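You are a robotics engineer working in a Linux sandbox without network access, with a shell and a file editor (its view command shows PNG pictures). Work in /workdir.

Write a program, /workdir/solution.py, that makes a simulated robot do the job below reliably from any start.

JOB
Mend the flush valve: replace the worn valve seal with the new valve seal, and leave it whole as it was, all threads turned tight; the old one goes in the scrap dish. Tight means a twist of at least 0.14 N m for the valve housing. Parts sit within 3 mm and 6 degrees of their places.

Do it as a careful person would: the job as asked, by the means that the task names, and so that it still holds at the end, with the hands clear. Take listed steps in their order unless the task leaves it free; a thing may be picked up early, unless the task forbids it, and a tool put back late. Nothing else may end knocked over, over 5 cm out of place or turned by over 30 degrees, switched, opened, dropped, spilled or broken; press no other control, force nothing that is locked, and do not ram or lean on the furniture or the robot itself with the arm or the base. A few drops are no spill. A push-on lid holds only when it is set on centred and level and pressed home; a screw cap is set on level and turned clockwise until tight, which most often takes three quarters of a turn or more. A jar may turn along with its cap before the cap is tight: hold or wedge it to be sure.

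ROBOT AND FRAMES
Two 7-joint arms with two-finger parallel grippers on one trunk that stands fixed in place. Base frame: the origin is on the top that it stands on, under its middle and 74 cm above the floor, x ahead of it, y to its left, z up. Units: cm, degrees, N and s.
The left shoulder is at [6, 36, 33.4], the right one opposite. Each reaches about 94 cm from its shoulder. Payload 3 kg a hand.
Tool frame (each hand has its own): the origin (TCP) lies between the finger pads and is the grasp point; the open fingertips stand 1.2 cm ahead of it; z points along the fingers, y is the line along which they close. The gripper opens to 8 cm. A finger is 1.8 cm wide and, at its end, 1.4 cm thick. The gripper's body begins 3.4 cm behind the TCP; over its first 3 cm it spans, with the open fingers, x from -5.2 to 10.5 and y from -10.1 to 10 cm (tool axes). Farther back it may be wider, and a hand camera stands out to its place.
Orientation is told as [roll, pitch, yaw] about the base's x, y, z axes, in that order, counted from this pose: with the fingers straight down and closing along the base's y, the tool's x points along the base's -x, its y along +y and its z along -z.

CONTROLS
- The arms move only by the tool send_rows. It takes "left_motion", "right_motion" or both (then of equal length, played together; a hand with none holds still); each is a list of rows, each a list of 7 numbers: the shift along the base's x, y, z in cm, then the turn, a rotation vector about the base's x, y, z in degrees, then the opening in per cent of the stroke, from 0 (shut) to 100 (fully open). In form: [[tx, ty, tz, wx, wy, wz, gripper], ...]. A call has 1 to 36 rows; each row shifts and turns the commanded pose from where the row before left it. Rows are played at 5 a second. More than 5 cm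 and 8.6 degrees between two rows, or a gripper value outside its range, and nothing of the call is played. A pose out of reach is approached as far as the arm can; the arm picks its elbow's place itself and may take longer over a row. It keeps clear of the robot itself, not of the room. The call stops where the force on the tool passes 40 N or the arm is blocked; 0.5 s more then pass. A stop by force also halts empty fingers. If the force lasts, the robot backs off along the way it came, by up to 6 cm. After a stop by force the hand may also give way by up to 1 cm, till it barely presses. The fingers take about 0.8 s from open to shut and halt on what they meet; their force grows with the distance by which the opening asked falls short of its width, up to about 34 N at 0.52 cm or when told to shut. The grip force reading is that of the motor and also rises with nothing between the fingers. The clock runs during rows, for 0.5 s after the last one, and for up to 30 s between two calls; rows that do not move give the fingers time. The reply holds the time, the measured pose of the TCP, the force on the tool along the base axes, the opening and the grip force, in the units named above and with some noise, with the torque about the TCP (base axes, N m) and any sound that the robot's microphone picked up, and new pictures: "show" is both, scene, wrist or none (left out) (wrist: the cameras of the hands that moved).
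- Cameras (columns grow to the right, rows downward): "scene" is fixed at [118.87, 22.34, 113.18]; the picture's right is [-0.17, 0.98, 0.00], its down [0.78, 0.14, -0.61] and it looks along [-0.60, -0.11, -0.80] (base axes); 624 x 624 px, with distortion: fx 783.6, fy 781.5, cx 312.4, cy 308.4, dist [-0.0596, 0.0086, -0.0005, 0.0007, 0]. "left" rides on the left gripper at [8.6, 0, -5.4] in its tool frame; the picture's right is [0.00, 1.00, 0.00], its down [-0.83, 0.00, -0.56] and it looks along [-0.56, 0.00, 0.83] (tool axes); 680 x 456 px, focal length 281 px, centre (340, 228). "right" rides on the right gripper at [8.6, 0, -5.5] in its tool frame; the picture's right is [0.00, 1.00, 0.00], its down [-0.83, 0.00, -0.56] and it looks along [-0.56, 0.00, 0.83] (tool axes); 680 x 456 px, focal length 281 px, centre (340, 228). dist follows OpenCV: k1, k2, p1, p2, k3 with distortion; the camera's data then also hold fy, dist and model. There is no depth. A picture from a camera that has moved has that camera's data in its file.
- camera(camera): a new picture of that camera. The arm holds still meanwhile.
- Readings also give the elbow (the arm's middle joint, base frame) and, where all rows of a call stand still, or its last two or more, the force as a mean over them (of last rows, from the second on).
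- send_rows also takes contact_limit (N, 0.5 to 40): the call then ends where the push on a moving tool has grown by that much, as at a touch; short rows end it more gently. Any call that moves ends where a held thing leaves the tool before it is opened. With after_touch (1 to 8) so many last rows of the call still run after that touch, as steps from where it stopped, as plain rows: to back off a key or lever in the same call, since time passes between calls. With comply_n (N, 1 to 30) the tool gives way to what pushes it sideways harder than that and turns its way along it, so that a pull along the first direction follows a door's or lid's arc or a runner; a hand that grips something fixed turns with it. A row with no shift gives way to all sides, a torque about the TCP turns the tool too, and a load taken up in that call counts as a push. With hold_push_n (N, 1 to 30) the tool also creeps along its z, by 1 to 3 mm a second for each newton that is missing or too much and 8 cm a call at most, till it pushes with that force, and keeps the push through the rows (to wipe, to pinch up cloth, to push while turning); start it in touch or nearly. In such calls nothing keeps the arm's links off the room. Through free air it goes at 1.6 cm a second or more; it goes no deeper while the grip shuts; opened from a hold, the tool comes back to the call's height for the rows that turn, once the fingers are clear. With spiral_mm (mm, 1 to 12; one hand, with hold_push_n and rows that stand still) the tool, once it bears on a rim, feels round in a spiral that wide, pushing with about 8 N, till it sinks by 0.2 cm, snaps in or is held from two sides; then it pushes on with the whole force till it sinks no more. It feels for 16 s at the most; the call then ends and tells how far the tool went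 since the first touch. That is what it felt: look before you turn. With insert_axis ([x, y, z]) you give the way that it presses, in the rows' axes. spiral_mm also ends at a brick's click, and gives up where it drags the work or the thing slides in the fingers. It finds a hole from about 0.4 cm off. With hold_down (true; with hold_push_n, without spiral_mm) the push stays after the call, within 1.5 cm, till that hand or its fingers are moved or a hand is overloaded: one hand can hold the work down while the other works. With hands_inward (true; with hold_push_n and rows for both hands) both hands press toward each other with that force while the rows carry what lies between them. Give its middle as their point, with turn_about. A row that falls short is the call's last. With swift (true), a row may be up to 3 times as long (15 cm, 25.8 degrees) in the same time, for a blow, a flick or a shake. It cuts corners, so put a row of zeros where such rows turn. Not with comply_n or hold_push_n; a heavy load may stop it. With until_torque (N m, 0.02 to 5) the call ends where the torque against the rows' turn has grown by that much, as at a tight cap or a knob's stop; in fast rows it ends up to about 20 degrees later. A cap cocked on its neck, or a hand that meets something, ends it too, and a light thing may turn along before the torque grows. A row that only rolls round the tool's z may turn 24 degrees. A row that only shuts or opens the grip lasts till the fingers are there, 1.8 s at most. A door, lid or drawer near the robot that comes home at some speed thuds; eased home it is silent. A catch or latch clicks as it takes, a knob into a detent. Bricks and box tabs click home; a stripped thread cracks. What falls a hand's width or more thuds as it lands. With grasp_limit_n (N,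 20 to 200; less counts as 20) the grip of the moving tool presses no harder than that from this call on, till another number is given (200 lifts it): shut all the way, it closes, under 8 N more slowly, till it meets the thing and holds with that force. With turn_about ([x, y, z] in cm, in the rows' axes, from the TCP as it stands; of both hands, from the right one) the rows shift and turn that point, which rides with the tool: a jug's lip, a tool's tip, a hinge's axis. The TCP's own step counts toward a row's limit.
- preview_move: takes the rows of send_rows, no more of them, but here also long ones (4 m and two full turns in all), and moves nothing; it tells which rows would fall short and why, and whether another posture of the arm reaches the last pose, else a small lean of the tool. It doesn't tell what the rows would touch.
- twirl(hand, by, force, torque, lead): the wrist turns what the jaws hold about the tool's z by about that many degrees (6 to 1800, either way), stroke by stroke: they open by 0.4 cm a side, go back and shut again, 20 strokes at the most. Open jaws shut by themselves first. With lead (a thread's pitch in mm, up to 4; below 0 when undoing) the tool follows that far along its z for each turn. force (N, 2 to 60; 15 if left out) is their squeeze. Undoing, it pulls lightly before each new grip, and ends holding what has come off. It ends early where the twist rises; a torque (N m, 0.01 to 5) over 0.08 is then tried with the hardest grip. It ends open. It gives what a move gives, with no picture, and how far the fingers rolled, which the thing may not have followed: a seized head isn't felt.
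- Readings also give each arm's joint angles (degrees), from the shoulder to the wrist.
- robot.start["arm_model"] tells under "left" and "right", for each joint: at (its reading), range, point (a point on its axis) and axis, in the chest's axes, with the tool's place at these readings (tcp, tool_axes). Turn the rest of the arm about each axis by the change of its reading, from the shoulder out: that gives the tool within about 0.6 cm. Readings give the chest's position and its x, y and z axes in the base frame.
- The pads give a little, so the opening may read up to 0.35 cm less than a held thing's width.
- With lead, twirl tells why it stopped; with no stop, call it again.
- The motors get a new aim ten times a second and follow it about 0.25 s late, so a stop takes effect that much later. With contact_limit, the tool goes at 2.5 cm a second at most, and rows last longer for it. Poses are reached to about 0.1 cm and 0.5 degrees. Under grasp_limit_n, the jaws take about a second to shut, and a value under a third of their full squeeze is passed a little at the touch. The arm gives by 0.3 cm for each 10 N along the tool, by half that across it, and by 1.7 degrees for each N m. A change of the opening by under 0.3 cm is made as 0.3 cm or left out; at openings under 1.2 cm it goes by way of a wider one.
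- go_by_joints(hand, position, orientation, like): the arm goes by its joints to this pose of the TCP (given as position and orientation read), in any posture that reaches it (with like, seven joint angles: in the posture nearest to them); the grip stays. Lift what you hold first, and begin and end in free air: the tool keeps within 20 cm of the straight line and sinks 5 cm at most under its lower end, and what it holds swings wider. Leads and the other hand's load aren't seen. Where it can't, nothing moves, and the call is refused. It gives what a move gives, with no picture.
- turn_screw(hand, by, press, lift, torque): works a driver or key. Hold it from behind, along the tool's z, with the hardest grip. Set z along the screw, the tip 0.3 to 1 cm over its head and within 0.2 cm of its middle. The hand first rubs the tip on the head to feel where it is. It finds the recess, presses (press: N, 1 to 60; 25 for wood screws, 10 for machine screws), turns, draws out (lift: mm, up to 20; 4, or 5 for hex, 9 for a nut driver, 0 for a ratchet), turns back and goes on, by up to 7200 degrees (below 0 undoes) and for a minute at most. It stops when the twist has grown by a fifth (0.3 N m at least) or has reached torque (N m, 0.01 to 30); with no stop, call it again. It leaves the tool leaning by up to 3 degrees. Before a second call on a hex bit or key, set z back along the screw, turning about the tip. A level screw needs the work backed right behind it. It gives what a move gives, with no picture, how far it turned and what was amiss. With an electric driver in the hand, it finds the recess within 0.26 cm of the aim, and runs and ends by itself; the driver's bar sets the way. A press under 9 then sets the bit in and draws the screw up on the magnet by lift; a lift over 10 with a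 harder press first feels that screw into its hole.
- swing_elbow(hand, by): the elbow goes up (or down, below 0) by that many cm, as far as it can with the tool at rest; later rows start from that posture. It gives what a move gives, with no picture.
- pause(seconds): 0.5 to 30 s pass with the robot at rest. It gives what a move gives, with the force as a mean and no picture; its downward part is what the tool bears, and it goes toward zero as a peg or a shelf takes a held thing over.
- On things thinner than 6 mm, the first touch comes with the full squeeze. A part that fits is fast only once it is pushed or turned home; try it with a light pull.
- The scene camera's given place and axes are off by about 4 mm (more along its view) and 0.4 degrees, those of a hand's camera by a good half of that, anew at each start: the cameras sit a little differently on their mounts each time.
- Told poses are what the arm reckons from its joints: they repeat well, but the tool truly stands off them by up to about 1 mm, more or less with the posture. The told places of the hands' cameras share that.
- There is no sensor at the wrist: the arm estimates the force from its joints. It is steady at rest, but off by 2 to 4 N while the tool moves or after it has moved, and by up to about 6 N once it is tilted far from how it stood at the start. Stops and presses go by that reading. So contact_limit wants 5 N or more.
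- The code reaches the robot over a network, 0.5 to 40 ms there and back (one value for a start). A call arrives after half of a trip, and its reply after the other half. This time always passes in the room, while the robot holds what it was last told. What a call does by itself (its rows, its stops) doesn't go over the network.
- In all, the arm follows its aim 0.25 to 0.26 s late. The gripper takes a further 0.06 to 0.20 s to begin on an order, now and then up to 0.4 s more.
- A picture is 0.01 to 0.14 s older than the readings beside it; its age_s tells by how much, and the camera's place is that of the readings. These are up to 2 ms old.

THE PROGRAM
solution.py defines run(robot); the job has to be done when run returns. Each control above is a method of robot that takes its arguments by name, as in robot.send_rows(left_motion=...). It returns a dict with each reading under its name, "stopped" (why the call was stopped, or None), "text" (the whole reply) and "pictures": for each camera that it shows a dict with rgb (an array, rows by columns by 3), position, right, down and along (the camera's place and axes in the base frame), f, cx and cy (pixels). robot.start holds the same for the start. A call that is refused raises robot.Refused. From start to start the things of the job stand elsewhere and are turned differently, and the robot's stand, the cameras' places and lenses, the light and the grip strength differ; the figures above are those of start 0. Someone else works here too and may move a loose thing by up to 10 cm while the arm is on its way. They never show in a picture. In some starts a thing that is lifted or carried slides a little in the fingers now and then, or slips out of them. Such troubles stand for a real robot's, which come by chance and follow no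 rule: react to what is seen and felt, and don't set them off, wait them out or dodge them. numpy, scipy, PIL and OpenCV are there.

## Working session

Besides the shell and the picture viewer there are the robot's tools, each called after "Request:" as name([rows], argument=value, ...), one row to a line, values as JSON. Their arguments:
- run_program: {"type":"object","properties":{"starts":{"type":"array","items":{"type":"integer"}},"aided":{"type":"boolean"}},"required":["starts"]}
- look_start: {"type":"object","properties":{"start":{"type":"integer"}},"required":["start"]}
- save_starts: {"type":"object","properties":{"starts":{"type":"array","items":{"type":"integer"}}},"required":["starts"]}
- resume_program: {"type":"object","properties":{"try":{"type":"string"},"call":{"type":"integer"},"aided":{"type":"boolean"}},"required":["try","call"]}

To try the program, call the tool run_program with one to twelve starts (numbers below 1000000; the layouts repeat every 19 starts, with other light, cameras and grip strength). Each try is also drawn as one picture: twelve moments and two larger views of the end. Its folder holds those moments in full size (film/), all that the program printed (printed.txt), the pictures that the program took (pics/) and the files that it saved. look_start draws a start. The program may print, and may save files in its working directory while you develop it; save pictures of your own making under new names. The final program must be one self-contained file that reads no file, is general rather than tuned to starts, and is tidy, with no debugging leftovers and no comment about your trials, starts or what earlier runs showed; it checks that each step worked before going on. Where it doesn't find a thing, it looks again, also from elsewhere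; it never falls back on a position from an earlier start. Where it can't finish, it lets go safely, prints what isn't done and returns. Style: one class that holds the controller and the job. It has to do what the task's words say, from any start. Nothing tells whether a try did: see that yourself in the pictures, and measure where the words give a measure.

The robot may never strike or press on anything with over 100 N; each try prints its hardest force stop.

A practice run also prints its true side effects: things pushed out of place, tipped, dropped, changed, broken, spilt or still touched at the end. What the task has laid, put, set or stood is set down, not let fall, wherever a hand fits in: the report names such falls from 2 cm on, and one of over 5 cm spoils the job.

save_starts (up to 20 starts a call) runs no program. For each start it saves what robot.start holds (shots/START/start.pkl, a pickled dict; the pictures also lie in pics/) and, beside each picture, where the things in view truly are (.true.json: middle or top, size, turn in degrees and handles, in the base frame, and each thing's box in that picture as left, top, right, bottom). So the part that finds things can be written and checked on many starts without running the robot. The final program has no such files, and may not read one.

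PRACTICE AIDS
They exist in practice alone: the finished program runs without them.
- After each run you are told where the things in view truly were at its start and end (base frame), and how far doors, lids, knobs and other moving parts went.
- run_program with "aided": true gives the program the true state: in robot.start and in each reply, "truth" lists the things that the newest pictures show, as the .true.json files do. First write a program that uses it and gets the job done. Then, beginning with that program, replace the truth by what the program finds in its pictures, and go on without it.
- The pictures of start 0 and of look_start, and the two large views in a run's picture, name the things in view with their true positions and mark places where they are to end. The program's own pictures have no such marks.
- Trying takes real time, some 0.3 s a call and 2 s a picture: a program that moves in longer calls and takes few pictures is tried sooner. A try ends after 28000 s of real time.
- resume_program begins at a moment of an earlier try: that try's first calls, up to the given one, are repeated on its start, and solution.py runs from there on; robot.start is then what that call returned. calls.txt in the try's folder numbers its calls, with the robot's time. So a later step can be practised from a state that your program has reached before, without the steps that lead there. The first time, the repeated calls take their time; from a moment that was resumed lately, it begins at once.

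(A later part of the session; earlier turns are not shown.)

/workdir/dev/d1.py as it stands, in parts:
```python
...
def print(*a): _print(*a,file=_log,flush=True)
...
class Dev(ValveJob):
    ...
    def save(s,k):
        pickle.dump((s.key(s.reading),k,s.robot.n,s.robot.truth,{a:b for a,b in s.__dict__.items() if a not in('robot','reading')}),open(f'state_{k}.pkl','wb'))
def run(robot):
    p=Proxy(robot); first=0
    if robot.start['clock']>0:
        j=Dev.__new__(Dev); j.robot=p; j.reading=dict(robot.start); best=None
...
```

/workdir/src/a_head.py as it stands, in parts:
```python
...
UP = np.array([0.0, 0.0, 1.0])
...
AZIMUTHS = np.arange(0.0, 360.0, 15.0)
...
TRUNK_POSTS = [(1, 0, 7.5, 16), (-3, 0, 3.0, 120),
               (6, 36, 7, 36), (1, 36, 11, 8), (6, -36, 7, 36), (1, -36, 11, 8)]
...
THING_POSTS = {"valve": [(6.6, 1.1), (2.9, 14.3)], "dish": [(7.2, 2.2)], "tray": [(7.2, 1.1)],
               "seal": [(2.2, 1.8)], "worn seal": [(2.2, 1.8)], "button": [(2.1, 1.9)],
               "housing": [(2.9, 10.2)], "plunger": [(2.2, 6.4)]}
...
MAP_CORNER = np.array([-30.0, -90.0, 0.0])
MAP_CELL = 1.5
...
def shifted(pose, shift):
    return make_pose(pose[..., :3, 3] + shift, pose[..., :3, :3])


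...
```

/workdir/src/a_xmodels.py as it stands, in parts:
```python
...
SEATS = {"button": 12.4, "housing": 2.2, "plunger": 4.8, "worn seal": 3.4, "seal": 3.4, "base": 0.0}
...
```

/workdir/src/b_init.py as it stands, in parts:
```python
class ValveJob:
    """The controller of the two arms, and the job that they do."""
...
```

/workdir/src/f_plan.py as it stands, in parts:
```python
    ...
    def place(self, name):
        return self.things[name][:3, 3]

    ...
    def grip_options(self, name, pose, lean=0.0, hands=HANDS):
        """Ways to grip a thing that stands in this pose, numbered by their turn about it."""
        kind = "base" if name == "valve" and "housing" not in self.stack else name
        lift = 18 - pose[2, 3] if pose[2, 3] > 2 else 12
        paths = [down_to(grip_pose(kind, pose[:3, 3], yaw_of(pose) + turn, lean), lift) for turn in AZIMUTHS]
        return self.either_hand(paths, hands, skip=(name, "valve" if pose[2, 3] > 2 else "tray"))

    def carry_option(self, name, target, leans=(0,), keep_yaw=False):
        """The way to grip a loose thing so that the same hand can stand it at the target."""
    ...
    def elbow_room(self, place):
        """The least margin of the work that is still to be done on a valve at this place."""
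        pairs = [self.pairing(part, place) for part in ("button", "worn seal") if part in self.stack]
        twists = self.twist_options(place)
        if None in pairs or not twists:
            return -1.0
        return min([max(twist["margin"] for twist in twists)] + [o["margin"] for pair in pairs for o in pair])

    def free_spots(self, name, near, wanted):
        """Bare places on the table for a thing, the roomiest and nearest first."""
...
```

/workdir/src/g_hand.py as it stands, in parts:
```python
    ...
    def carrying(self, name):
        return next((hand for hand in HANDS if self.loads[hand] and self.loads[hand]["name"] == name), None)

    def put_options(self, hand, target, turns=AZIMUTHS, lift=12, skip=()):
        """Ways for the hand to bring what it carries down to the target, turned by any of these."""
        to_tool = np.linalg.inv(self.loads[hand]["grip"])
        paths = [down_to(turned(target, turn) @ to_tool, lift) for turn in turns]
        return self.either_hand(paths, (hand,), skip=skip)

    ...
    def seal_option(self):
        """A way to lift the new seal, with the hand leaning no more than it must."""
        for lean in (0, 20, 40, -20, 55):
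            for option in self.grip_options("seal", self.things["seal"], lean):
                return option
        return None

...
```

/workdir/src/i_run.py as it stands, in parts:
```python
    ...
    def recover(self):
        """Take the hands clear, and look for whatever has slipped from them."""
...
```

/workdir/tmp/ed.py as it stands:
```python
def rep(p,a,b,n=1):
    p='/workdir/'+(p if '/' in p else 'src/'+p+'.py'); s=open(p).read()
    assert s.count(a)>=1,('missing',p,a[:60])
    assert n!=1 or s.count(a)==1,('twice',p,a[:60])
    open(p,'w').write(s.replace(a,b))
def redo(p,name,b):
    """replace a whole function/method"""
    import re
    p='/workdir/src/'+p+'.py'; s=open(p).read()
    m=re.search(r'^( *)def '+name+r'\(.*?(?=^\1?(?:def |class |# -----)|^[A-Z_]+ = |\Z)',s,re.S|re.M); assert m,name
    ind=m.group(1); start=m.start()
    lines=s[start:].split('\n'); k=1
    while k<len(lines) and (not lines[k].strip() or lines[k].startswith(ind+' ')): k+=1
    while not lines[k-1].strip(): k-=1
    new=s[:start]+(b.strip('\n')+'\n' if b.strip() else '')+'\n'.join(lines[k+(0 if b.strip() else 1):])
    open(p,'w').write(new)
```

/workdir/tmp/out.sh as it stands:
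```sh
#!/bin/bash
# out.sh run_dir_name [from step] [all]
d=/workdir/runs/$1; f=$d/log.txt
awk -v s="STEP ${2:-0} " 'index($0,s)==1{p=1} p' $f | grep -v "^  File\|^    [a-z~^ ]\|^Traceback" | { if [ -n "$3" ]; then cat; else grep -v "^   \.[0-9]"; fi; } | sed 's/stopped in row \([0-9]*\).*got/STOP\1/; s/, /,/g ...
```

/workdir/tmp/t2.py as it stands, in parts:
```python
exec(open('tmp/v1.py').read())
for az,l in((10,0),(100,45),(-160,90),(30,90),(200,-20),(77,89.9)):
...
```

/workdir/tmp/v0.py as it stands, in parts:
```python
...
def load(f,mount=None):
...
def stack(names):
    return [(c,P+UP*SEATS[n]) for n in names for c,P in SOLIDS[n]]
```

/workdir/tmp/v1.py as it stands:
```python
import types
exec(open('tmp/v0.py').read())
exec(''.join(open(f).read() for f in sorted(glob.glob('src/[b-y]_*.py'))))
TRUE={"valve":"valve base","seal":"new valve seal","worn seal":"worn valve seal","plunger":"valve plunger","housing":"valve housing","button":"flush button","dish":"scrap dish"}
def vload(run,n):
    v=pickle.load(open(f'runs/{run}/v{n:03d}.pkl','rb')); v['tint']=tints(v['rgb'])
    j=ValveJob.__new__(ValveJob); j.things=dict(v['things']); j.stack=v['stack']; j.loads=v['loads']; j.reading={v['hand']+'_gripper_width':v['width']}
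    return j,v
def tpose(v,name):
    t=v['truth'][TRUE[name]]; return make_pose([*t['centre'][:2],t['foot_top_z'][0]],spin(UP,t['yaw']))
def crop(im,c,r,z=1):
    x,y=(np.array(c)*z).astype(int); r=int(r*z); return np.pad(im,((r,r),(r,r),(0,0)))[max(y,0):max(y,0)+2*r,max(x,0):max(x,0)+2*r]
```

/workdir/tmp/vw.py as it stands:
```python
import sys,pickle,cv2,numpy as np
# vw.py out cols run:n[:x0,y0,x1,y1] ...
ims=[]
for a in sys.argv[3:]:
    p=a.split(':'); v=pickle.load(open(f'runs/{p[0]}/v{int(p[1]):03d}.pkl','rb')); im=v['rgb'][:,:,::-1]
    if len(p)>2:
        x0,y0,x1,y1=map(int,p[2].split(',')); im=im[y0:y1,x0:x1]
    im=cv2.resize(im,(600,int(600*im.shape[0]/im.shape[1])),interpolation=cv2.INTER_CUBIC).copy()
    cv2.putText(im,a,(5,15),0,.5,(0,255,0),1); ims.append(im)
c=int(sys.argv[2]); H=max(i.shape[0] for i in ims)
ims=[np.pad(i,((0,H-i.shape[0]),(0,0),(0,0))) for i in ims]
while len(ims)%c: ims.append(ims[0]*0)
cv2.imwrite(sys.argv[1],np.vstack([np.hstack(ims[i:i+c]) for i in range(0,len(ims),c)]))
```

```bash
cd /workdir; W=215 tmp/out.sh 031_start7 4 all | sed 's/array//g' | head -42 | tail -32; echo; W=215 tmp/out.sh 031_start14 4 all | sed 's/array//g' | head -60 | tail -44
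```

```text
 .172 291s l 35 p[57.93,-8.91,22.04] o[23.8,90.0,68.6] f[-0.1,0.0,1.9] tz-0.19 w7.2 
 .173 292s l 2 p[57.94,-8.9,22.05] o[7.6,90.0,52.4] f[0.0,0.1,1.8] tz-0.19 w2.81 
 .174 294s l 6 p[57.95,-8.69,12.96] o[19.0,90.0,64.2] f[-1.0,1.0,3.1] tz-0.05 w2.81 
 .175 296s l 5 p[52.8,-13.72,12.92] o[8.6,90.0,53.8] f[-1.7,0.4,2.3] tz-0.1 w2.81 
 .176 298s l 11 {'contact_limit': 8} p[49.72,-16.92,12.92] o[-10.2,90.0,34.5] f[0.2,1.5,1.9] tz-0.14 w2.81 
 .177 300s l 2 p[49.69,-16.89,12.94] o[-107.2,90.0,-62.5] f[-2.0,3.4,3.2] tz-0.2 w0.76 
 .178 306s r 30 p[49.15,-17.57,10.26] o[-0.1,44.4,-134.9] f[-0.1,-0.1,-5.8] tz-0.03 w4.28 
 .179 308s r 4 p[49.16,-17.52,10.01] o[0.0,44.6,-134.7] f[0.3,-0.2,1.5] tz0.06 w4.28 
 .180 309s r 3 p[49.15,-17.54,9.97] o[0.1,44.8,-134.6] f[0.7,1.6,7.7] tz0.06 w4.28 
 .181 310s r 3 p[49.14,-17.55,9.97] o[0.0,44.6,-134.8] f[-0.7,1.3,4.5] tz0.08 w4.28 
 .182 311s r 2 p[49.14,-17.56,9.97] o[0.0,44.6,-134.8] f[-0.5,1.7,4.9] tz0.07 w4.28 
 .183 312s l 2 p[49.74,-16.86,12.88] o[178.4,89.9,-137.0] f[-2.4,0.6,1.7] tz0.01 w1.66 
 .184 314s l 9 p[57.92,-8.66,12.86] o[142.2,90.0,-172.7] f[-2.4,0.2,3.0] tz0.02 w1.66 
 .185 315s l 2 p[57.92,-8.66,12.85] o[141.7,90.0,-173.3] f[-2.4,0.2,3.1] tz0.02 w2.74 
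 .186 317s l 4 p[57.83,-8.71,7.06] o[173.4,90.0,-141.7] f[-1.2,1.0,2.2] tz-0.2 w2.74 
 .187 318s l 5 p[52.85,-13.74,7.0] o[-158.3,90.0,-113.3] f[-0.6,2.1,1.9] tz-0.05 w2.74 
 .188 321s l 11 {'contact_limit': 8} p[49.7,-16.92,7.01] o[178.4,90.0,-136.6] f[0.3,2.6,1.8] tz-0.11 w2.74 
 .189 322s l 2 p[49.69,-16.91,7.01] o[-162.9,90.0,-118.0] f[0.0,3.0,2.4] tz-0.15 w0.76 
 .190 330s r 36 p[49.06,-17.73,16.24] o[0.2,44.3,-135.0] f[5.7,1.6,-22.4] tz-0.32 w4.28 
 .191 332s r 6 p[49.09,-17.52,18.02] o[0.0,44.7,-134.9] f[-0.9,3.5,3.5] tz-0.49 w1.19 stopped in row 6 (right hand): the held thing left the tool; the commanded pose is now the measured one
Setback: the right hand was stopped at its work: stopped in row 6 (right hand): the held thing left the tool; the commanded pose is now the measured one
 .192 333s l 3 p[49.69,-16.9,6.76] o[177.1,90.0,-138.0] f[-0.8,2.3,-1.2] tz-0.03 w0.76 
 .193 334s l 3 p[49.7,-16.9,6.65] o[179.2,90.0,-135.9] f[-1.3,2.2,-0.5] tz0.03 w0.76 
 .194 335s l 2 p[49.7,-16.9,6.64] o[180.0,90.0,-135.1] f[-1.8,2.5,0.7] tz0.1 w2.34 
 .195 338s l 9 p[57.94,-8.75,6.58] o[137.3,90.0,-177.8] f[-2.3,0.7,2.7] tz-0.04 w2.34 
 .196 340s l 10 p[57.99,-8.75,19.05] o[157.7,90.0,-157.4] f[-1.5,1.0,0.1] tz-0.01 w2.34 
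 .197 341s r 2 p[49.08,-17.52,18.0] o[0.0,44.6,-134.9] f[-0.9,3.2,3.6] tz-0.47 w1.58 
 .198 349s l 35 p[24.95,65.99,45.93] o[-0.4,0.0,15.1] f[0.3,-0.4,-0.8] tz-0.14 w2.34 
 .199 351s r 5 p[49.05,-17.47,22.55] o[0.2,45.3,-134.6] f[-1.5,2.8,5.0] tz-0.14 w1.58 
 spot#200 valve 2 [ 49.72 -16.81 0. ] 82.1 err [0.02 0.19 0. ] yaw 82.0 tilt 0
 .201 352s r 2 p[49.04,-17.47,22.54] o[0.2,45.3,-134.6] f[-1.3,3.1,4.7] tz-0.14 w6.23 
 .202 354s r 4 p[49.41,-17.16,16.72] o[0.2,44.7,-135.1] f[-0.4,3.0,4.0] tz-0.19 w6.23 

 .178 301s r 30 p[47.34,-9.09,10.18] o[0.3,44.7,-84.9] f[4.2,-5.0,-13.9] tz-0.05 w4.26 
 .179 303s r 6 p[47.32,-9.05,9.75] o[0.3,44.9,-84.7] f[1.2,-2.9,2.2] tz0.17 w4.26 
 .180 304s r 2 p[47.32,-9.06,9.75] o[0.4,45.0,-84.7] f[1.3,-2.9,2.4] tz0.16 w4.26 
 .181 305s l 2 p[47.47,-8.13,12.93] o[-14.5,90.0,60.5] f[-1.9,-4.2,-1.4] tz-0.02 w1.63 
 .182 307s l 9 p[50.43,3.03,12.94] o[-17.8,90.0,57.1] f[-1.0,-6.7,-2.1] tz-0.1 w1.63 
 .183 308s l 2 p[50.43,3.04,12.93] o[-15.7,90.0,59.3] f[-0.9,-6.7,-2.2] tz-0.11 w2.73 
 .184 310s l 4 p[50.4,3.02,6.99] o[-19.2,90.0,55.8] f[-3.6,-4.8,0.0] tz0.32 w2.73 
 .185 311s l 5 p[48.57,-3.86,6.98] o[-16.5,90.0,58.5] f[-3.0,-6.6,-0.7] tz0.03 w2.73 
 .186 314s l 11 {'contact_limit': 8} p[47.41,-8.2,7.03] o[-15.2,90.0,59.8] f[-0.5,-6.3,-2.6] tz-0.08 w2.73 
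 .187 315s l 2 p[47.43,-8.19,7.03] o[-7.8,90.0,67.2] f[0.2,-6.6,-2.6] tz-0.11 w0.73 
 .188 323s r 36 p[47.36,-9.04,16.93] o[0.2,45.1,-84.8] f[2.0,-3.1,1.1] tz0.2 w0.3 stopped in row 36 (right hand): the held thing left the tool; the commanded pose is now the measured one
Setback: the right hand was stopped at its work: stopped in row 36 (right hand): the held thing left the tool; the commanded pose is now the measured one
 .189 324s l 3 p[47.39,-8.17,6.74] o[-101.9,89.9,-26.5] f[1.8,-5.2,-5.4] tz-0.32 w0.72 
 .190 325s l 3 p[47.38,-8.18,6.59] o[-101.5,89.9,-26.1] f[1.3,-6.0,-5.3] tz-0.31 w0.72 
 .191 326s l 3 p[47.38,-8.15,6.47] o[-83.1,89.9,-7.7] f[0.6,-6.7,-4.0] tz-0.25 w0.72 
 .192 328s l 2 p[47.37,-8.18,6.57] o[-84.1,89.9,-8.7] f[0.8,-6.7,-3.1] tz-0.25 w2.33 
 .193 330s l 9 p[50.28,3.06,6.49] o[-79.3,89.9,-3.9] f[0.1,-8.0,-3.8] tz-0.38 w2.33 
 .194 332s l 10 p[50.27,3.05,18.98] o[-83.1,89.9,-7.7] f[1.7,-5.8,-1.9] tz-0.39 w2.33 
 .195 334s r 2 p[47.37,-9.04,16.95] o[0.2,45.1,-84.9] f[2.3,-3.1,1.0] tz0.25 w1.6 
 .196 335s r 3 p[47.29,-9.02,18.96] o[0.2,45.0,-84.9] f[2.0,-3.2,0.5] tz0.07 w1.6 
 .197 341s l 28 p[24.98,66.01,46.06] o[-0.1,-0.1,14.8] f[1.0,0.0,-1.8] tz-0.05 w2.33 
 .198 343s r 4 p[47.35,-9.1,22.52] o[0.2,45.0,-84.9] f[1.1,-3.7,0.1] tz-0.02 w1.6 
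 spot#199 valve 2 [47.26 -8.55 0. ] 92.5 err [ 0.06 -0.05 0. ] yaw 92.0 tilt 0
 .200 344s r 2 p[47.35,-9.11,22.51] o[0.2,45.1,-84.9] f[1.2,-3.9,0.1] tz-0.01 w6.17 
 .201 346s r 4 p[47.34,-9.02,16.81] o[0.2,45.1,-84.9] f[1.5,-2.6,0.4] tz0.18 w6.17 
 spot#202 valve 2 [47.25 -8.54 0. ] 92.4 err [ 0.05 -0.04 0. ] yaw 92.0 tilt 0
 .203 347s r 3 p[47.32,-9.01,15.76] o[-0.5,45.1,-85.3] f[1.9,-1.8,0.2] tz0.13 w6.17 
 .204 350s r 14 {'contact_limit': 8} p[47.34,-9.08,10.37] o[0.2,45.1,-84.9] f[2.2,-2.9,2.8] tz0.25 w6.17 
 .205 351s r 4 {'contact_limit': 7} p[47.27,-9.02,9.64] o[0.0,44.6,-85.0] f[2.6,-3.1,1.2] tz0.12 w6.17 
 .206 353s r 2 p[47.27,-9.02,9.63] o[0.1,44.6,-84.9] f[2.4,-3.4,1.2] tz0.11 w0.72 
Setback: the right hand has missed the worn seal
 .207 354s r 2 p[47.25,-9.04,9.73] o[0.1,44.6,-84.9] f[2.6,-3.3,0.6] tz0.09 w2.33 
 .208 356s r 8 p[47.33,-9.01,18.98] o[0.1,44.5,-84.9] f[2.1,-3.1,-1.9] tz-0.04 w2.33 
 .209 358s r 4 p[47.27,-9.05,22.51] o[0.2,45.0,-84.9] f[2.0,-3.5,-2.3] tz0.14 w2.33 
 spot#210 valve 2 NOT FOUND (([47.4,-8.4, 9.8]),91.0,6)
 spot#210 valve 14 [ 47.87 -14.89 0. ] -178.4 err [ 0.47 -6.49 -9.8 ] yaw 91.0 tilt 6
 .211 360s r 5 p[47.86,-15.32,22.53] o[-0.6,45.1,-85.4] f[0.6,-1.9,-1.9] tz-0.15 w2.33 
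 spot#212 valve 2 NOT FOUND (([ 47.8,-14.1, 10.5]),92.0,0)
 spot#212 valve 14 NOT FOUND (([ 47.8,-14.1, 10.5]),92.0,0)
 .213 362s r 6 p[47.85,-14.93,33.95] o[0.0,34.0,-74.9] f[1.9,-2.4,0.6] tz0.14 w2.33 
 spot#214 valve 23 NOT FOUND (([ 47.4,-12.8, 21.4]),102.0,6)
 .215 364s r 7 p[62.93,-14.88,33.98] o[-0.1,34.1,-74.9] f[0.0,-2.5,-2.4] tz-0.07 w2.33 
 spot#216 valve 31 [20.91 3.87 0. ] 139.4 err [-41.89 17.17 -21.2 ] yaw 102.0 tilt 2
 .217 371s r 25 p[24.97,-66.02,46.06] o[0.2,0.2,-60.1] f[2.7,-0.7,-1.0] tz-0.05 w2.33 
```

```bash
cd /workdir; cat > tmp/t3.py <<'EOF'
import pickle,sys
for a in sys.argv[1:]:
    r,n=a.split(':'); v=pickle.load(open(f'runs/{r}/v{int(n):03d}.pkl','rb'))
    print(a,[(k.replace('valve ',''),t['centre'],t.get('tilt'),t.get('foot_top_z')) for k,t in v['truth'].items() if any(x in k for x in('base','worn'))])
EOF
python tmp/t3.py 031_start7:200 031_start14:199; python tmp/vw.py tmp/a.png 2 031_start7:200:220,150,460,400 031_start14:199:220,150,460,400; for s in 0 4; do W=170 tmp/out.sh 031_start$s 4 all | grep -A22 "w0.7[0-9] $" | grep " 3[0-9] p\| [1-9] p" | head -22 | grep -v " [23] p"; echo; done;  W=170 tmp/out.sh 031_start7 4 all | sed -n 4,11p
```

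```text
031_start7:200 [('base', [49.7, -17.0, 6.9], 0, [0.0, 13.8]), ('worn seal', [49.7, -16.9, 13.6], 13, [12.3, 14.9])]
031_start14:199 [('base', [47.2, -8.5, 6.9], 0, [0.0, 13.8]), ('worn seal', [47.3, -8.4, 13.7], 12, [12.5, 14.9])]
 .184 326s l 30 p[40.47,6.73,10.16] o[0.0,44.7,54.8] f[2.8,-0.5,-11.8] tz0.32 w4.26 
 .185 328s l 5 p[40.52,6.66,9.87] o[-0.1,45.0,54.5] f[0.3,-0.9,1.1] tz0.38 w4.26 
 .188 332s r 9 p[37.02,-5.31,12.93] o[89.9,89.8,-14.7] f[-2.2,0.4,-2.5] tz-0.31 w1.62 
 .190 334s r 4 p[37.07,-5.35,6.98] o[-130.8,90.0,124.2] f[-0.5,0.8,-2.5] tz0.01 w2.74 
 .191 336s r 5 p[38.87,1.56,7.01] o[-106.6,90.0,148.4] f[-1.8,0.7,-4.7] tz-0.3 w2.74 
 .194 348s l 36 p[40.45,6.69,17.03] o[0.0,45.0,54.6] f[-1.0,0.0,-2.2] tz0.31 w4.26 
 .195 350s l 6 p[40.4,6.67,17.8] o[0.0,45.0,54.6] f[0.0,-0.5,-2.7] tz0.22 w4.26 
 .196 351s l 4 p[40.49,6.67,17.56] o[0.0,45.0,54.6] f[-0.8,0.0,-0.7] tz0.32 w4.26 
 .201 358s r 9 p[37.09,-5.26,6.97] o[-129.5,90.0,125.5] f[-1.8,0.7,-3.1] tz-0.23 w1.62 
 .202 359s l 4 p[40.44,6.67,20.48] o[0.0,45.0,54.6] f[-1.7,0.5,-1.0] tz0.33 w4.26 
 .209 373s l 6 p[54.11,25.9,4.99] o[-0.1,45.1,55.4] f[-1.1,0.3,2.0] tz0.45 w4.26 


 .165 273s r 2 p[49.15,-17.64,22.47] o[-0.2,44.7,-135.0] f[-0.5,2.0,4.8] tz-0.09 w6.23 
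 .166 274s r 4 p[49.06,-17.59,16.83] o[0.5,44.9,-134.5] f[-0.3,2.5,3.8] tz-0.15 w6.23 
 spot#167 valve 2 [ 49.41 -17.18 0. ] 96.3 err [0.01 0.12 0. ] yaw 97.0 tilt 0
 .168 275s r 3 p[49.08,-17.52,15.75] o[0.1,45.3,-135.3] f[-0.2,2.5,4.9] tz-0.15 w6.23 
 .169 281s r 24 {'contact_limit': 8} p[49.03,-17.48,5.45] o[-0.3,45.1,-135.1] f[-3.0,3.4,4.7] tz-0.36 w6.23 
 .170 282s r 3 {'contact_limit': 7} p[49.09,-17.54,4.87] o[0.0,44.6,-134.8] f[-1.7,3.1,4.9] tz-0.24 w6.23 
 .171 284s r 2 p[49.07,-17.56,4.9] o[-0.1,44.6,-134.8] f[-1.8,2.9,4.2] tz-0.21 w4.28 
 .172 291s l 35 p[57.93,-8.91,22.04] o[23.8,90.0,68.6] f[-0.1,0.0,1.9] tz-0.19 w7.2 
```

View /workdir/tmp/a.png

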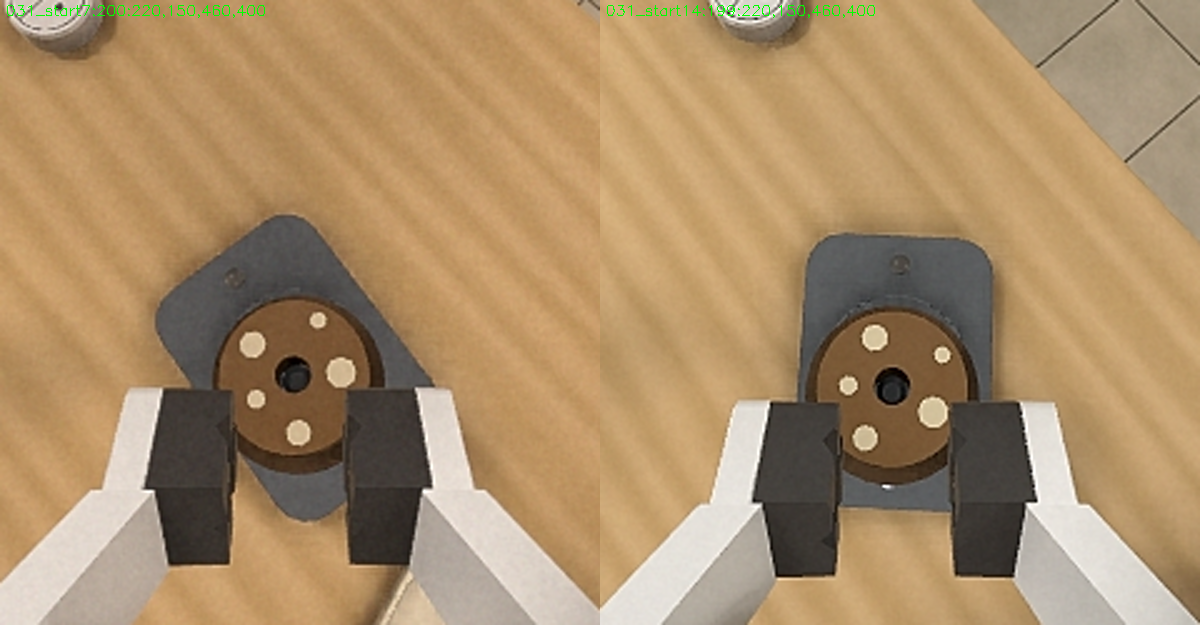

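```bash
cd /workdir; echo "== 0"; W=190 tmp/out.sh 031_start0 8 all | sed 's/array//g' | grep -B9 -A14 "Setback" | head -34; echo "== 4"; W=260 tmp/out.sh 031_start4 0 all | grep -B5 -A3 "53 N" ; echo "== 2"; W=190 tmp/out.sh 031_start2 1 all | head -12; grep -h "check#" runs/031_*/log.txt | awk '{print}' | sed 's/  */ /g' | cut -c1-100
```

```text
== 0
 check#307 housing [40.87 6.23 17.8 ] up [-0.04 0.04] err [-0.13 -0.07 -0.1 ] yaw 74 154.0 tilt 0
 spot#307 valve 2 [40.89 6.21 0. ] 58.9 err [-0.01 -0.09 0. ] yaw 58.0 tilt 0
 .308 549s r 6 p[41.38,5.81,24.74] o[-0.2,-3.3,133.7] f[1.1,1.0,-0.5] tz0.11 w5.58 
 .309 550s r 3 p[41.41,5.9,23.94] o[0.5,-3.1,133.6] f[1.2,0.9,-0.6] tz0.05 w5.58 
 .310 551s r 2 p[41.36,5.88,23.51] o[0.0,-2.8,133.6] f[0.3,0.7,0.2] tz0.05 w5.58 
 .311 556s r 21 {'contact_limit': 9} p[41.38,5.87,14.28] o[0.0,-2.9,133.7] f[0.5,1.9,-1.3] tz0.12 w5.58 
 .312 557s r 3 p[41.37,5.87,14.3] o[0.0,-2.9,133.7] f[0.6,1.8,-1.5] tz0.11 w5.58 
 .313 560s r 22 {'contact_limit': 8} p[41.38,5.92,12.93] o[0.0,-2.8,133.6] f[0.2,1.8,1.1] tz0.21 w5.58 STOP12
 .314 561s r 3 p[41.38,5.93,12.94] o[0.0,-2.8,133.7] f[0.0,1.5,1.0] tz0.21 w5.58 
Setback: the housing does not go down on its thread
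 .315 564s r 12 p[41.39,5.86,28.28] o[0.0,-2.9,133.6] f[1.1,0.3,-0.2] tz0.24 w5.58 
 .316 566s r 7 p[41.13,5.65,27.31] o[0.5,-3.3,104.4] f[0.3,0.3,-1.2] tz0.15 w5.58 
 check#317 housing [40.89 6.05 18.07] up [ 0.01 -0. ] err [-0.11 0.15 0.07] yaw 44 124.0 tilt 3
 spot#317 valve 2 [41.21 5.97 0. ] 59.5 err [-0.09 -0.03 0. ] yaw 59.0 tilt 0
 .318 568s r 7 p[41.38,5.64,24.54] o[0.0,-3.3,104.5] f[-0.8,-0.4,0.0] tz0.22 w5.58 
 .319 569s r 3 p[41.36,5.57,23.98] o[0.1,-2.7,104.5] f[-0.3,-0.1,0.3] tz0.24 w5.58 
 .320 570s r 3 p[41.47,5.57,23.41] o[0.5,-3.3,104.4] f[-0.5,-0.1,0.0] tz0.1 w5.58 
 .321 575s r 21 {'contact_limit': 9} p[41.41,5.58,14.17] o[0.5,-3.3,104.4] f[0.1,1.1,0.0] tz0.05 w5.48 
 .322 576s r 3 p[41.41,5.58,14.2] o[0.5,-3.3,104.4] f[0.1,1.1,-0.2] tz0.04 w5.48 
 .323 581s r 22 {'contact_limit': 8} p[41.43,5.6,12.0] o[0.1,-2.9,104.4] f[-0.1,0.1,0.0] tz0.23 w5.48 STOP20
 .324 582s r 3 p[41.43,5.6,12.0] o[0.1,-2.9,104.4] f[0.0,0.2,-0.5] tz0.21 w5.48 
 .325 583s r 2 p[41.43,5.59,11.99] o[0.1,-3.4,104.4] f[0.4,0.5,-0.8] tz0.22 w7.19 
 .326 585s r 6 p[41.44,5.51,19.01] o[0.1,-3.4,104.4] f[0.5,1.0,1.6] tz0.17 w7.19 
 spot#327 valve 2 [41.28 5.65 0. ] 59.2 err [-0.12 -0.05 0. ] yaw 59.0 tilt 0
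== 4
 .255 424s l 3 p[40.11,-5.55,20.8] o[0.2,2.5,-96.6] f[-0.5,0.6,-0.3] tz0.05 w1.73 
 .256 425s l 2 p[40.2,-5.55,20.31] o[0.2,2.6,-96.6] f[-0.1,1.2,-1.2] tz0.1 w1.73 
 .257 428s l 10 {'contact_limit': 7} p[40.13,-5.59,18.77] o[0.2,2.5,-96.6] f[-0.6,0.4,-0.8] tz0.0 w1.73 
 .258 429s l 3 p[40.14,-5.57,18.79] o[0.2,2.6,-96.6] f[-0.7,0.2,-0.9] tz0.0 w1.73 
 .259 437s l 36 {'contact_limit': 30} p[40.28,-5.68,12.05] o[0.4,2.4,-96.6] f[-0.3,0.6,10.1] tz0.09 w1.71 
 .260 440s l 16 {'contact_limit': 30} p[40.31,-5.73,10.4] o[0.3,2.3,-96.5] f[0.2,0.2,1.3] tz0.03 w1.74 stopped in row 15 (left hand): the force on the tool passed its limit at 53 N (the readings are from after the stop); the commanded pose is now the measured 
 .261 441s l 3 p[40.3,-5.72,10.4] o[0.4,2.2,-96.5] f[-0.3,-0.1,-0.1] tz0.02 w1.74 
 check#262 plunger [40.42 -5.51 4.8 ] up [-0. 0.] err [0.12 0.19 0. ] yaw 24 24.0 tilt 0
 .263 442s l 2 p[40.3,-5.72,10.4] o[0.4,2.2,-96.5] f[-0.3,-0.3,0.0] tz0.01 w3.34 
== 2
STEP 1 pull the button off call 17 t 32.8
 POSTURE right [-12. -46. -31.8 133.6 -22.1 87.8 -34.5] -> [ 2. 35. 84. 131. -41. 40. -193.]
 -> False [-12. -46. -31.8 133.6 -22.1 87.8 -34.5]
 .18 44s r 15 p[45.0,-30.04,46.09] o[-0.1,0.1,59.8] f[-0.8,-0.6,2.3] tz0.02 w8.0 head pan,tilt: [9.6,71.6]
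 POSTURE right [ 21.6 -30.4 -10.1 129.2 -5.3 80.8 -46.1] -> [ 2. 35. 84. 131. -41. 40. -193.]
 -> False [ 21.6 -30.4 -10.1 129.2 -5.3 80.8 -46.1]
 .19 45s r 4 p[45.02,-30.04,45.95] o[-0.1,0.1,59.8] f[-1.4,0.4,1.1] tz0.07 w8.0 head pan,tilt: [9.6,71.6]
 POSTURE right [ 21.6 -30.4 -10.1 129.4 -5.3 80.7 -46. ] -> [ 2. 35. 84. 131. -41. 40. -193.]
 -> False [ 21.6 -30.4 -10.1 129.4 -5.3 80.7 -46. ]
 .20 46s r 4 p[44.99,-29.94,46.07] o[0.2,-0.3,60.3] f[-1.6,0.3,2.8] tz0.02 w8.0 head pan,tilt: [9.6,71.6]
 POSTURE right [ 21.8 -30.5 -10.3 129.3 -4.9 80.8 -46.6] -> [ 2. 35. 84. 131. -41. 40. -193.]
 -> False [ 21.8 -30.5 -10.3 129.3 -4.9 80.8 -46.6]
 check#42 button [57.05 44.99 12.01] up [ 0. -0.] err [ 0.05 -0.01 0.01] yaw 90 90.0 tilt 0
 check#141 housing [59.96 6.29 11.89] up [0. 0.01] err [-0.04 0.09 -0.11] yaw 30 111.0 tilt 0
 check#160 plunger [66.16 14.96 12.04] up [-0. 0.01] err [ 0.16 -0.04 0.04] yaw -30 -29.0 tilt 0
 check#207 worn seal [53.39 24.97 12.37] up [-0. 0.] err [ 0.19 0.37 -0.03] yaw 67 58.0 tilt 0
 check#208 worn seal [53.39 24.97 12.37] up [-0. 0.] err [ 0.19 0.37 -0.03] yaw 67 58.0 tilt 0
 check#229 seal [ 39.02 -15. 12.02] up [0. 0.] err [0.02 0.1 0.02] yaw 0 33.0 tilt 0
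 check#249 seal [40.19 6.33 17.99] up [-0. 0.] err [-0.01 -0.07 -0.01] yaw -24 9.0 tilt 0
 check#280 plunger [40.47 6.1 17.86] up [0. 0.] err [-0.03 0.1 -0.14] yaw 59 66.0 tilt 0
 check#290 plunger [40.97 6.41 4.7 ] up [-0. -0.] err [-0.03 0.11 -0.1 ] yaw 59 67.0 tilt 0
 check#307 housing [40.87 6.23 17.8 ] up [-0.04 0.04] err [-0.13 -0.07 -0.1 ] yaw 74 154.0 tilt 0
 check#317 housing [40.89 6.05 18.07] up [ 0.01 -0. ] err [-0.11 0.15 0.07] yaw 44 124.0 tilt 3
 check#427 button [40.77 5.22 18.04] up [-0. 0.] err [-0.03 0.02 0.04] yaw 39 40.0 tilt 0
 check#451 valve [41.53 8.92 11.98] up [-0. -0.] err [0.03 0.02 0.08] yaw 57 57.0 tilt 0
 check#43 button [ 48.03 -14.94 12. ] up [ 0. -0.] err [-0.07 0.06 -0.1 ] yaw 30 30.0 tilt 0
 check#154 housing [ 36.06 -21.05 11.97] up [0. 0.] err [ 0.16 0.05 -0.03] yaw 0 80.0 tilt 1
 check#42 button [38.91 9. 11.97] up [ 0. -0.] err [-0.29 0.2 -0.03] yaw 150 149.0 tilt 0
 check#137 housing [ 66.1 -17.75 11.9 ] up [ 0. -0.01] err [ 0.1 0.55 -0. ] yaw 90 172.0 tilt 1
 check#156 plunger [ 75.05 -33.01 11.96] up [-0. -0.] err [ 0.05 0.19 -0.04] yaw 90 90.0 tilt 1
 check#42 button [56.96 5.98 11.96] up [-0. 0.] err [ 0.16 0.18 -0.04] yaw 30 30.0 tilt 0
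 check#141 housing [57.06 -6.16 11.94] up [0.01 0. ] err [ 0.06 0.14 -0.06] yaw 30 117.0 tilt 0
 check#160 plunger [69.03 8.93 11.96] up [-0.01 0.04] err [ 0.13 0.03 -0.14] yaw 60 61.0 tilt 1
 check#202 worn seal [65.05 27.18 12.36] up [ 0.01 -0. ] err [-0.05 0.18 -0.04] yaw 28 21.0 tilt 0
 check#203 worn seal [65.05 27.18 12.36] up [ 0.01 -0. ] err [-0.05 0.18 -0.04] yaw 28 21.0 tilt 0
 check#224 seal [40.21 -5.13 18.13] up [ 0. -0.] err [0.21 0.27 0.03] yaw 56 109.0 tilt 0
 check#253 plunger [40.25 -5.44 17.86] up [0.01 0.03] err [ 0.05 0.06 -0.04] yaw 24 25.0 tilt 0
 check#262 plunger [40.42 -5.51 4.8 ] up [-0. 0.] err [0.12 0.19 0. ] yaw 24 24.0 tilt 0
 check#278 housing [40.45 -5.57 17.97] up [-0. 0.] err [0.05 0.13 0.07] yaw 38 125.0 tilt 0
 check#386 button [39.95 -4.93 17.92] up [0. 0.] err [-0.05 0.07 -0.08] yaw 2 2.0 tilt 0
 check#408 valve [40.15 -4.89 11.99] up [ 0. -0.] err [-0.05 0.11 -0.01] yaw 26 26.0 tilt 0
 check#42 button [53.98 3. 11.97] up [0.01 0. ] err [ 0.08 -0.1 -0.03] yaw 90 90.0 tilt 0
 check#137 housing [ 63.13 -41.85 11.89] up [ 0. -0.] err [ 0.03 -0.05 -0.01] yaw 60 138.0 tilt 0
 check#156 plunger [ 57.09 -56.91 12.01] up [-0.01 -0.04] err [-0.01 0.09 0.01] yaw 60 60.0 tilt 0
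```

```bash
cd /workdir; python - <<'EOF'
import sys; sys.path.insert(0,'tmp')
from ed import *
rep('dev/d1.py',"if a not in('robot','reading')}),open(f'state_{k}.pkl','wb'))","if a not in('robot','reading')}),open(f'state_{k}.pkl','wb'))\n        pickle.dump(dict(s.__dict__,robot=None,reading={a:b for a,b in s.reading.items() if a!='pictures'}),open(f'full_{k}.pkl','wb'))\n    def recover(s):\n        pickle.dump(dict(s.__dict__,robot=None,reading={a:b for a,b in s.reading.items() if a!='pictures'}),open(f'full_r{s.robot.n}.pkl','wb')); super().recover()")
EOF
cat >> tmp/v1.py <<'EOF'
def sload(run,k,n=None):
    j=ValveJob.__new__(ValveJob)
    import os
    if os.path.exists(f'runs/{run}/full_{k}.pkl'): j.__dict__.update(pickle.load(open(f'runs/{run}/full_{k}.pkl','rb')))
    else:
        d=pickle.load(open(f'runs/{run}/state_{k}.pkl','rb')); j.__dict__.update(d[4]); j.reading={'left_joint angles':d[0][1:8],'right_joint angles':d[0][8:15]}
    if n:
        v=pickle.load(open(f'runs/{run}/v{n:03d}.pkl','rb')); j.things=v['things']; j.stack=v['stack']; j.loads=v['loads']
    return j
def showmap(j,f,marks=()):
    top=(j.free_space<=0).sum(2)*MAP_CELL
    im=cv2.applyColorMap(np.uint8(np.clip(top*9,0,255)),cv2.COLORMAP_VIRIDIS); im[j.inland==0]//=3
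    z=7; im=cv2.resize(im,None,fx=z,fy=z,interpolation=cv2.INTER_NEAREST)
    P=lambda p:tuple(int((p[k]-MAP_CORNER[k])/MAP_CELL*z+z/2) for k in(1,0))
    for x,y,r,_ in TRUNK_POSTS: cv2.circle(im,P((x,y)),int(r/MAP_CELL*z),(200,200,200),1)
    for n,p in j.things.items():
        cv2.circle(im,P(p[:3,3]),int(THING_POSTS[n][0][0]/MAP_CELL*z),(0,0,255),1); cv2.putText(im,n,P(p[:3,3]),0,.4,(255,255,255))
    for p,t in marks: cv2.putText(im,t,P(p),0,.35,(0,255,255))
    cv2.imwrite(f,im)
EOF
cat > tmp/t4.py <<'EOF'
exec(open('tmp/v1.py').read())
j=sload('031_start1',3,173); print(j.things.keys(),j.stack,j.loads.keys())
hand=j.carrying('plunger'); j.stack.pop('plunger',None); valve=j.place('valve'); name='plunger'
print(hand,valve,j.elbow_room(valve),j.seal_option() is not None)
over_seat = shifted(j.things["valve"], UP * SEATS[name]); marks=[]
for rank,target in enumerate(itertools.islice(j.free_spots(name, valve, 13), 12)):
    o=j.put_options(hand,target,AZIMUTHS[::2]); j.things[name]=target
    print(target[:2,3],len(o),j.elbow_room(valve),j.carry_option(name,over_seat) is not None,len(j.grip_options(name,over_seat)),len(j.grip_options(name,target)),j.seal_option() is not None); del j.things[name]
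    marks.append((target[:3,3],str(rank)))
showmap(j,'tmp/a.png',marks)
EOF
ls runs/031_start1/v1[67]*; python tmp/t4.py
```

```text
runs/031_start1/v161.pkl
runs/031_start1/v163.pkl
runs/031_start1/v166.pkl
runs/031_start1/v171.pklTraceback (most recent call last):
  File "/workdir/tmp/t4.py", line 2, in <module>
    j=sload('031_start1',3,173); print(j.things.keys(),j.stack,j.loads.keys())
  File "<string>", line 20, in sload
FileNotFoundError: [Errno 2] No such file or directory: 'runs/031_start1/v173.pkl'
```

```bash
cd /workdir && ls -la src dev tmp | head -80 && wc -l src/*.py && ls runs | tail -30
```

```text
dev:
total 100
drwxr-xr-x  2 agent agent 4096 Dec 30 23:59 .
drwxr-xr-x 11 agent agent 4096 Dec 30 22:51 ..
-rw-r--r--  1 agent agent 4672 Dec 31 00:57 d1.py
-rw-r--r--  1 agent agent  929 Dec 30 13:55 e1.py
-rw-r--r--  1 agent agent  785 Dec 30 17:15 e10.py
-rw-r--r--  1 agent agent  618 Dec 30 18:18 e11.py
-rw-r--r--  1 agent agent 1236 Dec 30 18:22 e12.py
-rw-r--r--  1 agent agent 1121 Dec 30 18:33 e13.py
-rw-r--r--  1 agent agent  501 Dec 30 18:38 e14.py
-rw-r--r--  1 agent agent 1466 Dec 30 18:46 e15.py
-rw-r--r--  1 agent agent  655 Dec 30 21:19 e16.py
-rw-r--r--  1 agent agent  452 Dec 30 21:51 e17.py
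-rw-r--r--  1 agent agent  895 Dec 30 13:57 e2.py
-rw-r--r--  1 agent agent  801 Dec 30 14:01 e3.py
-rw-r--r--  1 agent agent  945 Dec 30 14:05 e4.py
-rw-r--r--  1 agent agent  628 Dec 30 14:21 e5.py
-rw-r--r--  1 agent agent 1316 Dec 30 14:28 e6.py
-rw-r--r--  1 agent agent 1762 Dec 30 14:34 e7.py
-rw-r--r--  1 agent agent  609 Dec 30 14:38 e8.py
-rw-r--r--  1 agent agent 1528 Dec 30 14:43 e9.py
-rw-r--r--  1 agent agent 2754 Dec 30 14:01 kin.py
-rw-r--r--  1 agent agent 1272 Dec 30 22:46 s1.py
-rw-r--r--  1 agent agent  431 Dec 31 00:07 x1.py
-rw-r--r--  1 agent agent 3421 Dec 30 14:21 xlib.py

src:
total 112
drwxr-xr-x  2 agent agent  4096 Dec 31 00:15 .
drwxr-xr-x 11 agent agent  4096 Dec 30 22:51 ..
-rw-r--r--  1 agent agent  7329 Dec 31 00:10 a_head.py
-rw-r--r--  1 agent agent  8083 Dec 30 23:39 a_view.py
-rw-r--r--  1 agent agent  3080 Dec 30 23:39 a_xmodels.py
-rw-r--r--  1 agent agent  1854 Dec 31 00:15 b_init.py
-rw-r--r--  1 agent agent 10099 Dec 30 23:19 c_kin.py
-rw-r--r--  1 agent agent  8355 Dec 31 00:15 d_motion.py
-rw-r--r--  1 agent agent  8654 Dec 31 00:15 e_see.py
-rw-r--r--  1 agent agent  4422 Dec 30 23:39 f_plan.py
-rw-r--r--  1 agent agent  6270 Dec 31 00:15 g_hand.py
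-rw-r--r--  1 agent agent 17463 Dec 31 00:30 h_job.py
-rw-r--r--  1 agent agent  1494 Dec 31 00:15 i_run.py
-rw-r--r--  1 agent agent    45 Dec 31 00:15 z_run.py

tmp:
total 824248
drwxr-xr-x  2 agent agent      4096 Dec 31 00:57 .
drwxr-xr-x 11 agent agent      4096 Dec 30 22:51 ..
-rw-r--r--  1 agent agent 715712352 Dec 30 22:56 D.pkl
-rw-r--r--  1 agent agent    808224 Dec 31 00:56 a.png
-rwxr-xr-x  1 agent agent       132 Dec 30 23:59 build.sh
-rw-r--r--  1 agent agent       743 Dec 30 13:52 cam.py
-rw-r--r--  1 agent agent       579 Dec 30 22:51 col.py
-rw-r--r--  1 agent agent       772 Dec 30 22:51 col2.py
-rw-r--r--  1 agent agent      1258 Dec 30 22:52 col3.py
-rw-r--r--  1 agent agent       801 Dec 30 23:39 ed.py
-rw-r--r--  1 agent agent       813 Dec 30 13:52 lay.py
-rw-r--r--  1 agent agent   1500638 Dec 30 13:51 leaf.png
-rw-r--r--  1 agent agent   3716502 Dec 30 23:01 m.png
-rw-r--r--  1 agent agent   2771902 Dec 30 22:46 m0.png
-rw-r--r--  1 agent agent   3667950 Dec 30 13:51 m1.png
-rw-r--r--  1 agent agent   2725350 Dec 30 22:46 m15.png
-rw-r--r--  1 agent agent   1998935 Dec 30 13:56 m2.png
-rw-r--r--  1 agent agent    655765 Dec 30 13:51 m3.png
-rw-r--r--  1 agent agent       463 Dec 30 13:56 mont.py
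-rw-r--r--  1 agent agent   4228470 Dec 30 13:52 o.png
-rwxr-xr-x  1 agent agent       360 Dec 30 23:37 out.sh
-rw-r--r--  1 agent agent      1225 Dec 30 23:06 p5.py
-rw-r--r--  1 agent agent       493 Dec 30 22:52 pad.py
-rw-r--r--  1 agent agent       581 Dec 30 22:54 pad2.py
-rw-r--r--  1 agent agent      1490 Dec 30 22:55 pad3.py
-rw-r--r--  1 agent agent      1612 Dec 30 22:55 pad4.py
-rw-r--r--  1 agent agent 106062030 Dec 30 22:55 pads.pkl
-rw-r--r--  1 agent agent      2946 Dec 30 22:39 plan1.py
-rw-r--r--  1 agent agent      1045 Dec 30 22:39 plan2.py
-rw-r--r--  1 agent agent       599 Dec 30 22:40 plan3.py
-rw-r--r--  1 agent agent       969 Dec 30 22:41 plan4.py
-rw-r--r--  1 agent agent       962 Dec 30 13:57 prof.py
-rw-r--r--  1 agent agent       706 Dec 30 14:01 t.py
-rw-r--r--  1 agent agent       509 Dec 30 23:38 t1.py
  181 src/a_head.py
  155 src/a_view.py
   61 src/a_xmodels.py
   40 src/b_init.py
  171 src/c_kin.py
  160 src/d_motion.py
  150 src/e_see.py
   76 src/f_plan.py
  123 src/g_hand.py
  361 src/h_job.py
   39 src/i_run.py
    4 src/z_run.py
 1521 total
021_start3
021_start4
021_start5
021_start6
021_start7
021_start8
021_start9
022_start10
022_start11
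022_start12
022_start13
022_start14
022_start16
022_start17
022_start18
023_start16
024_start1
024_start16
025_start16
026_start16
027_start16
028_start16
029_start16
030_start16
031_start0
031_start1
031_start14
031_start2
031_start4
031_start7
```

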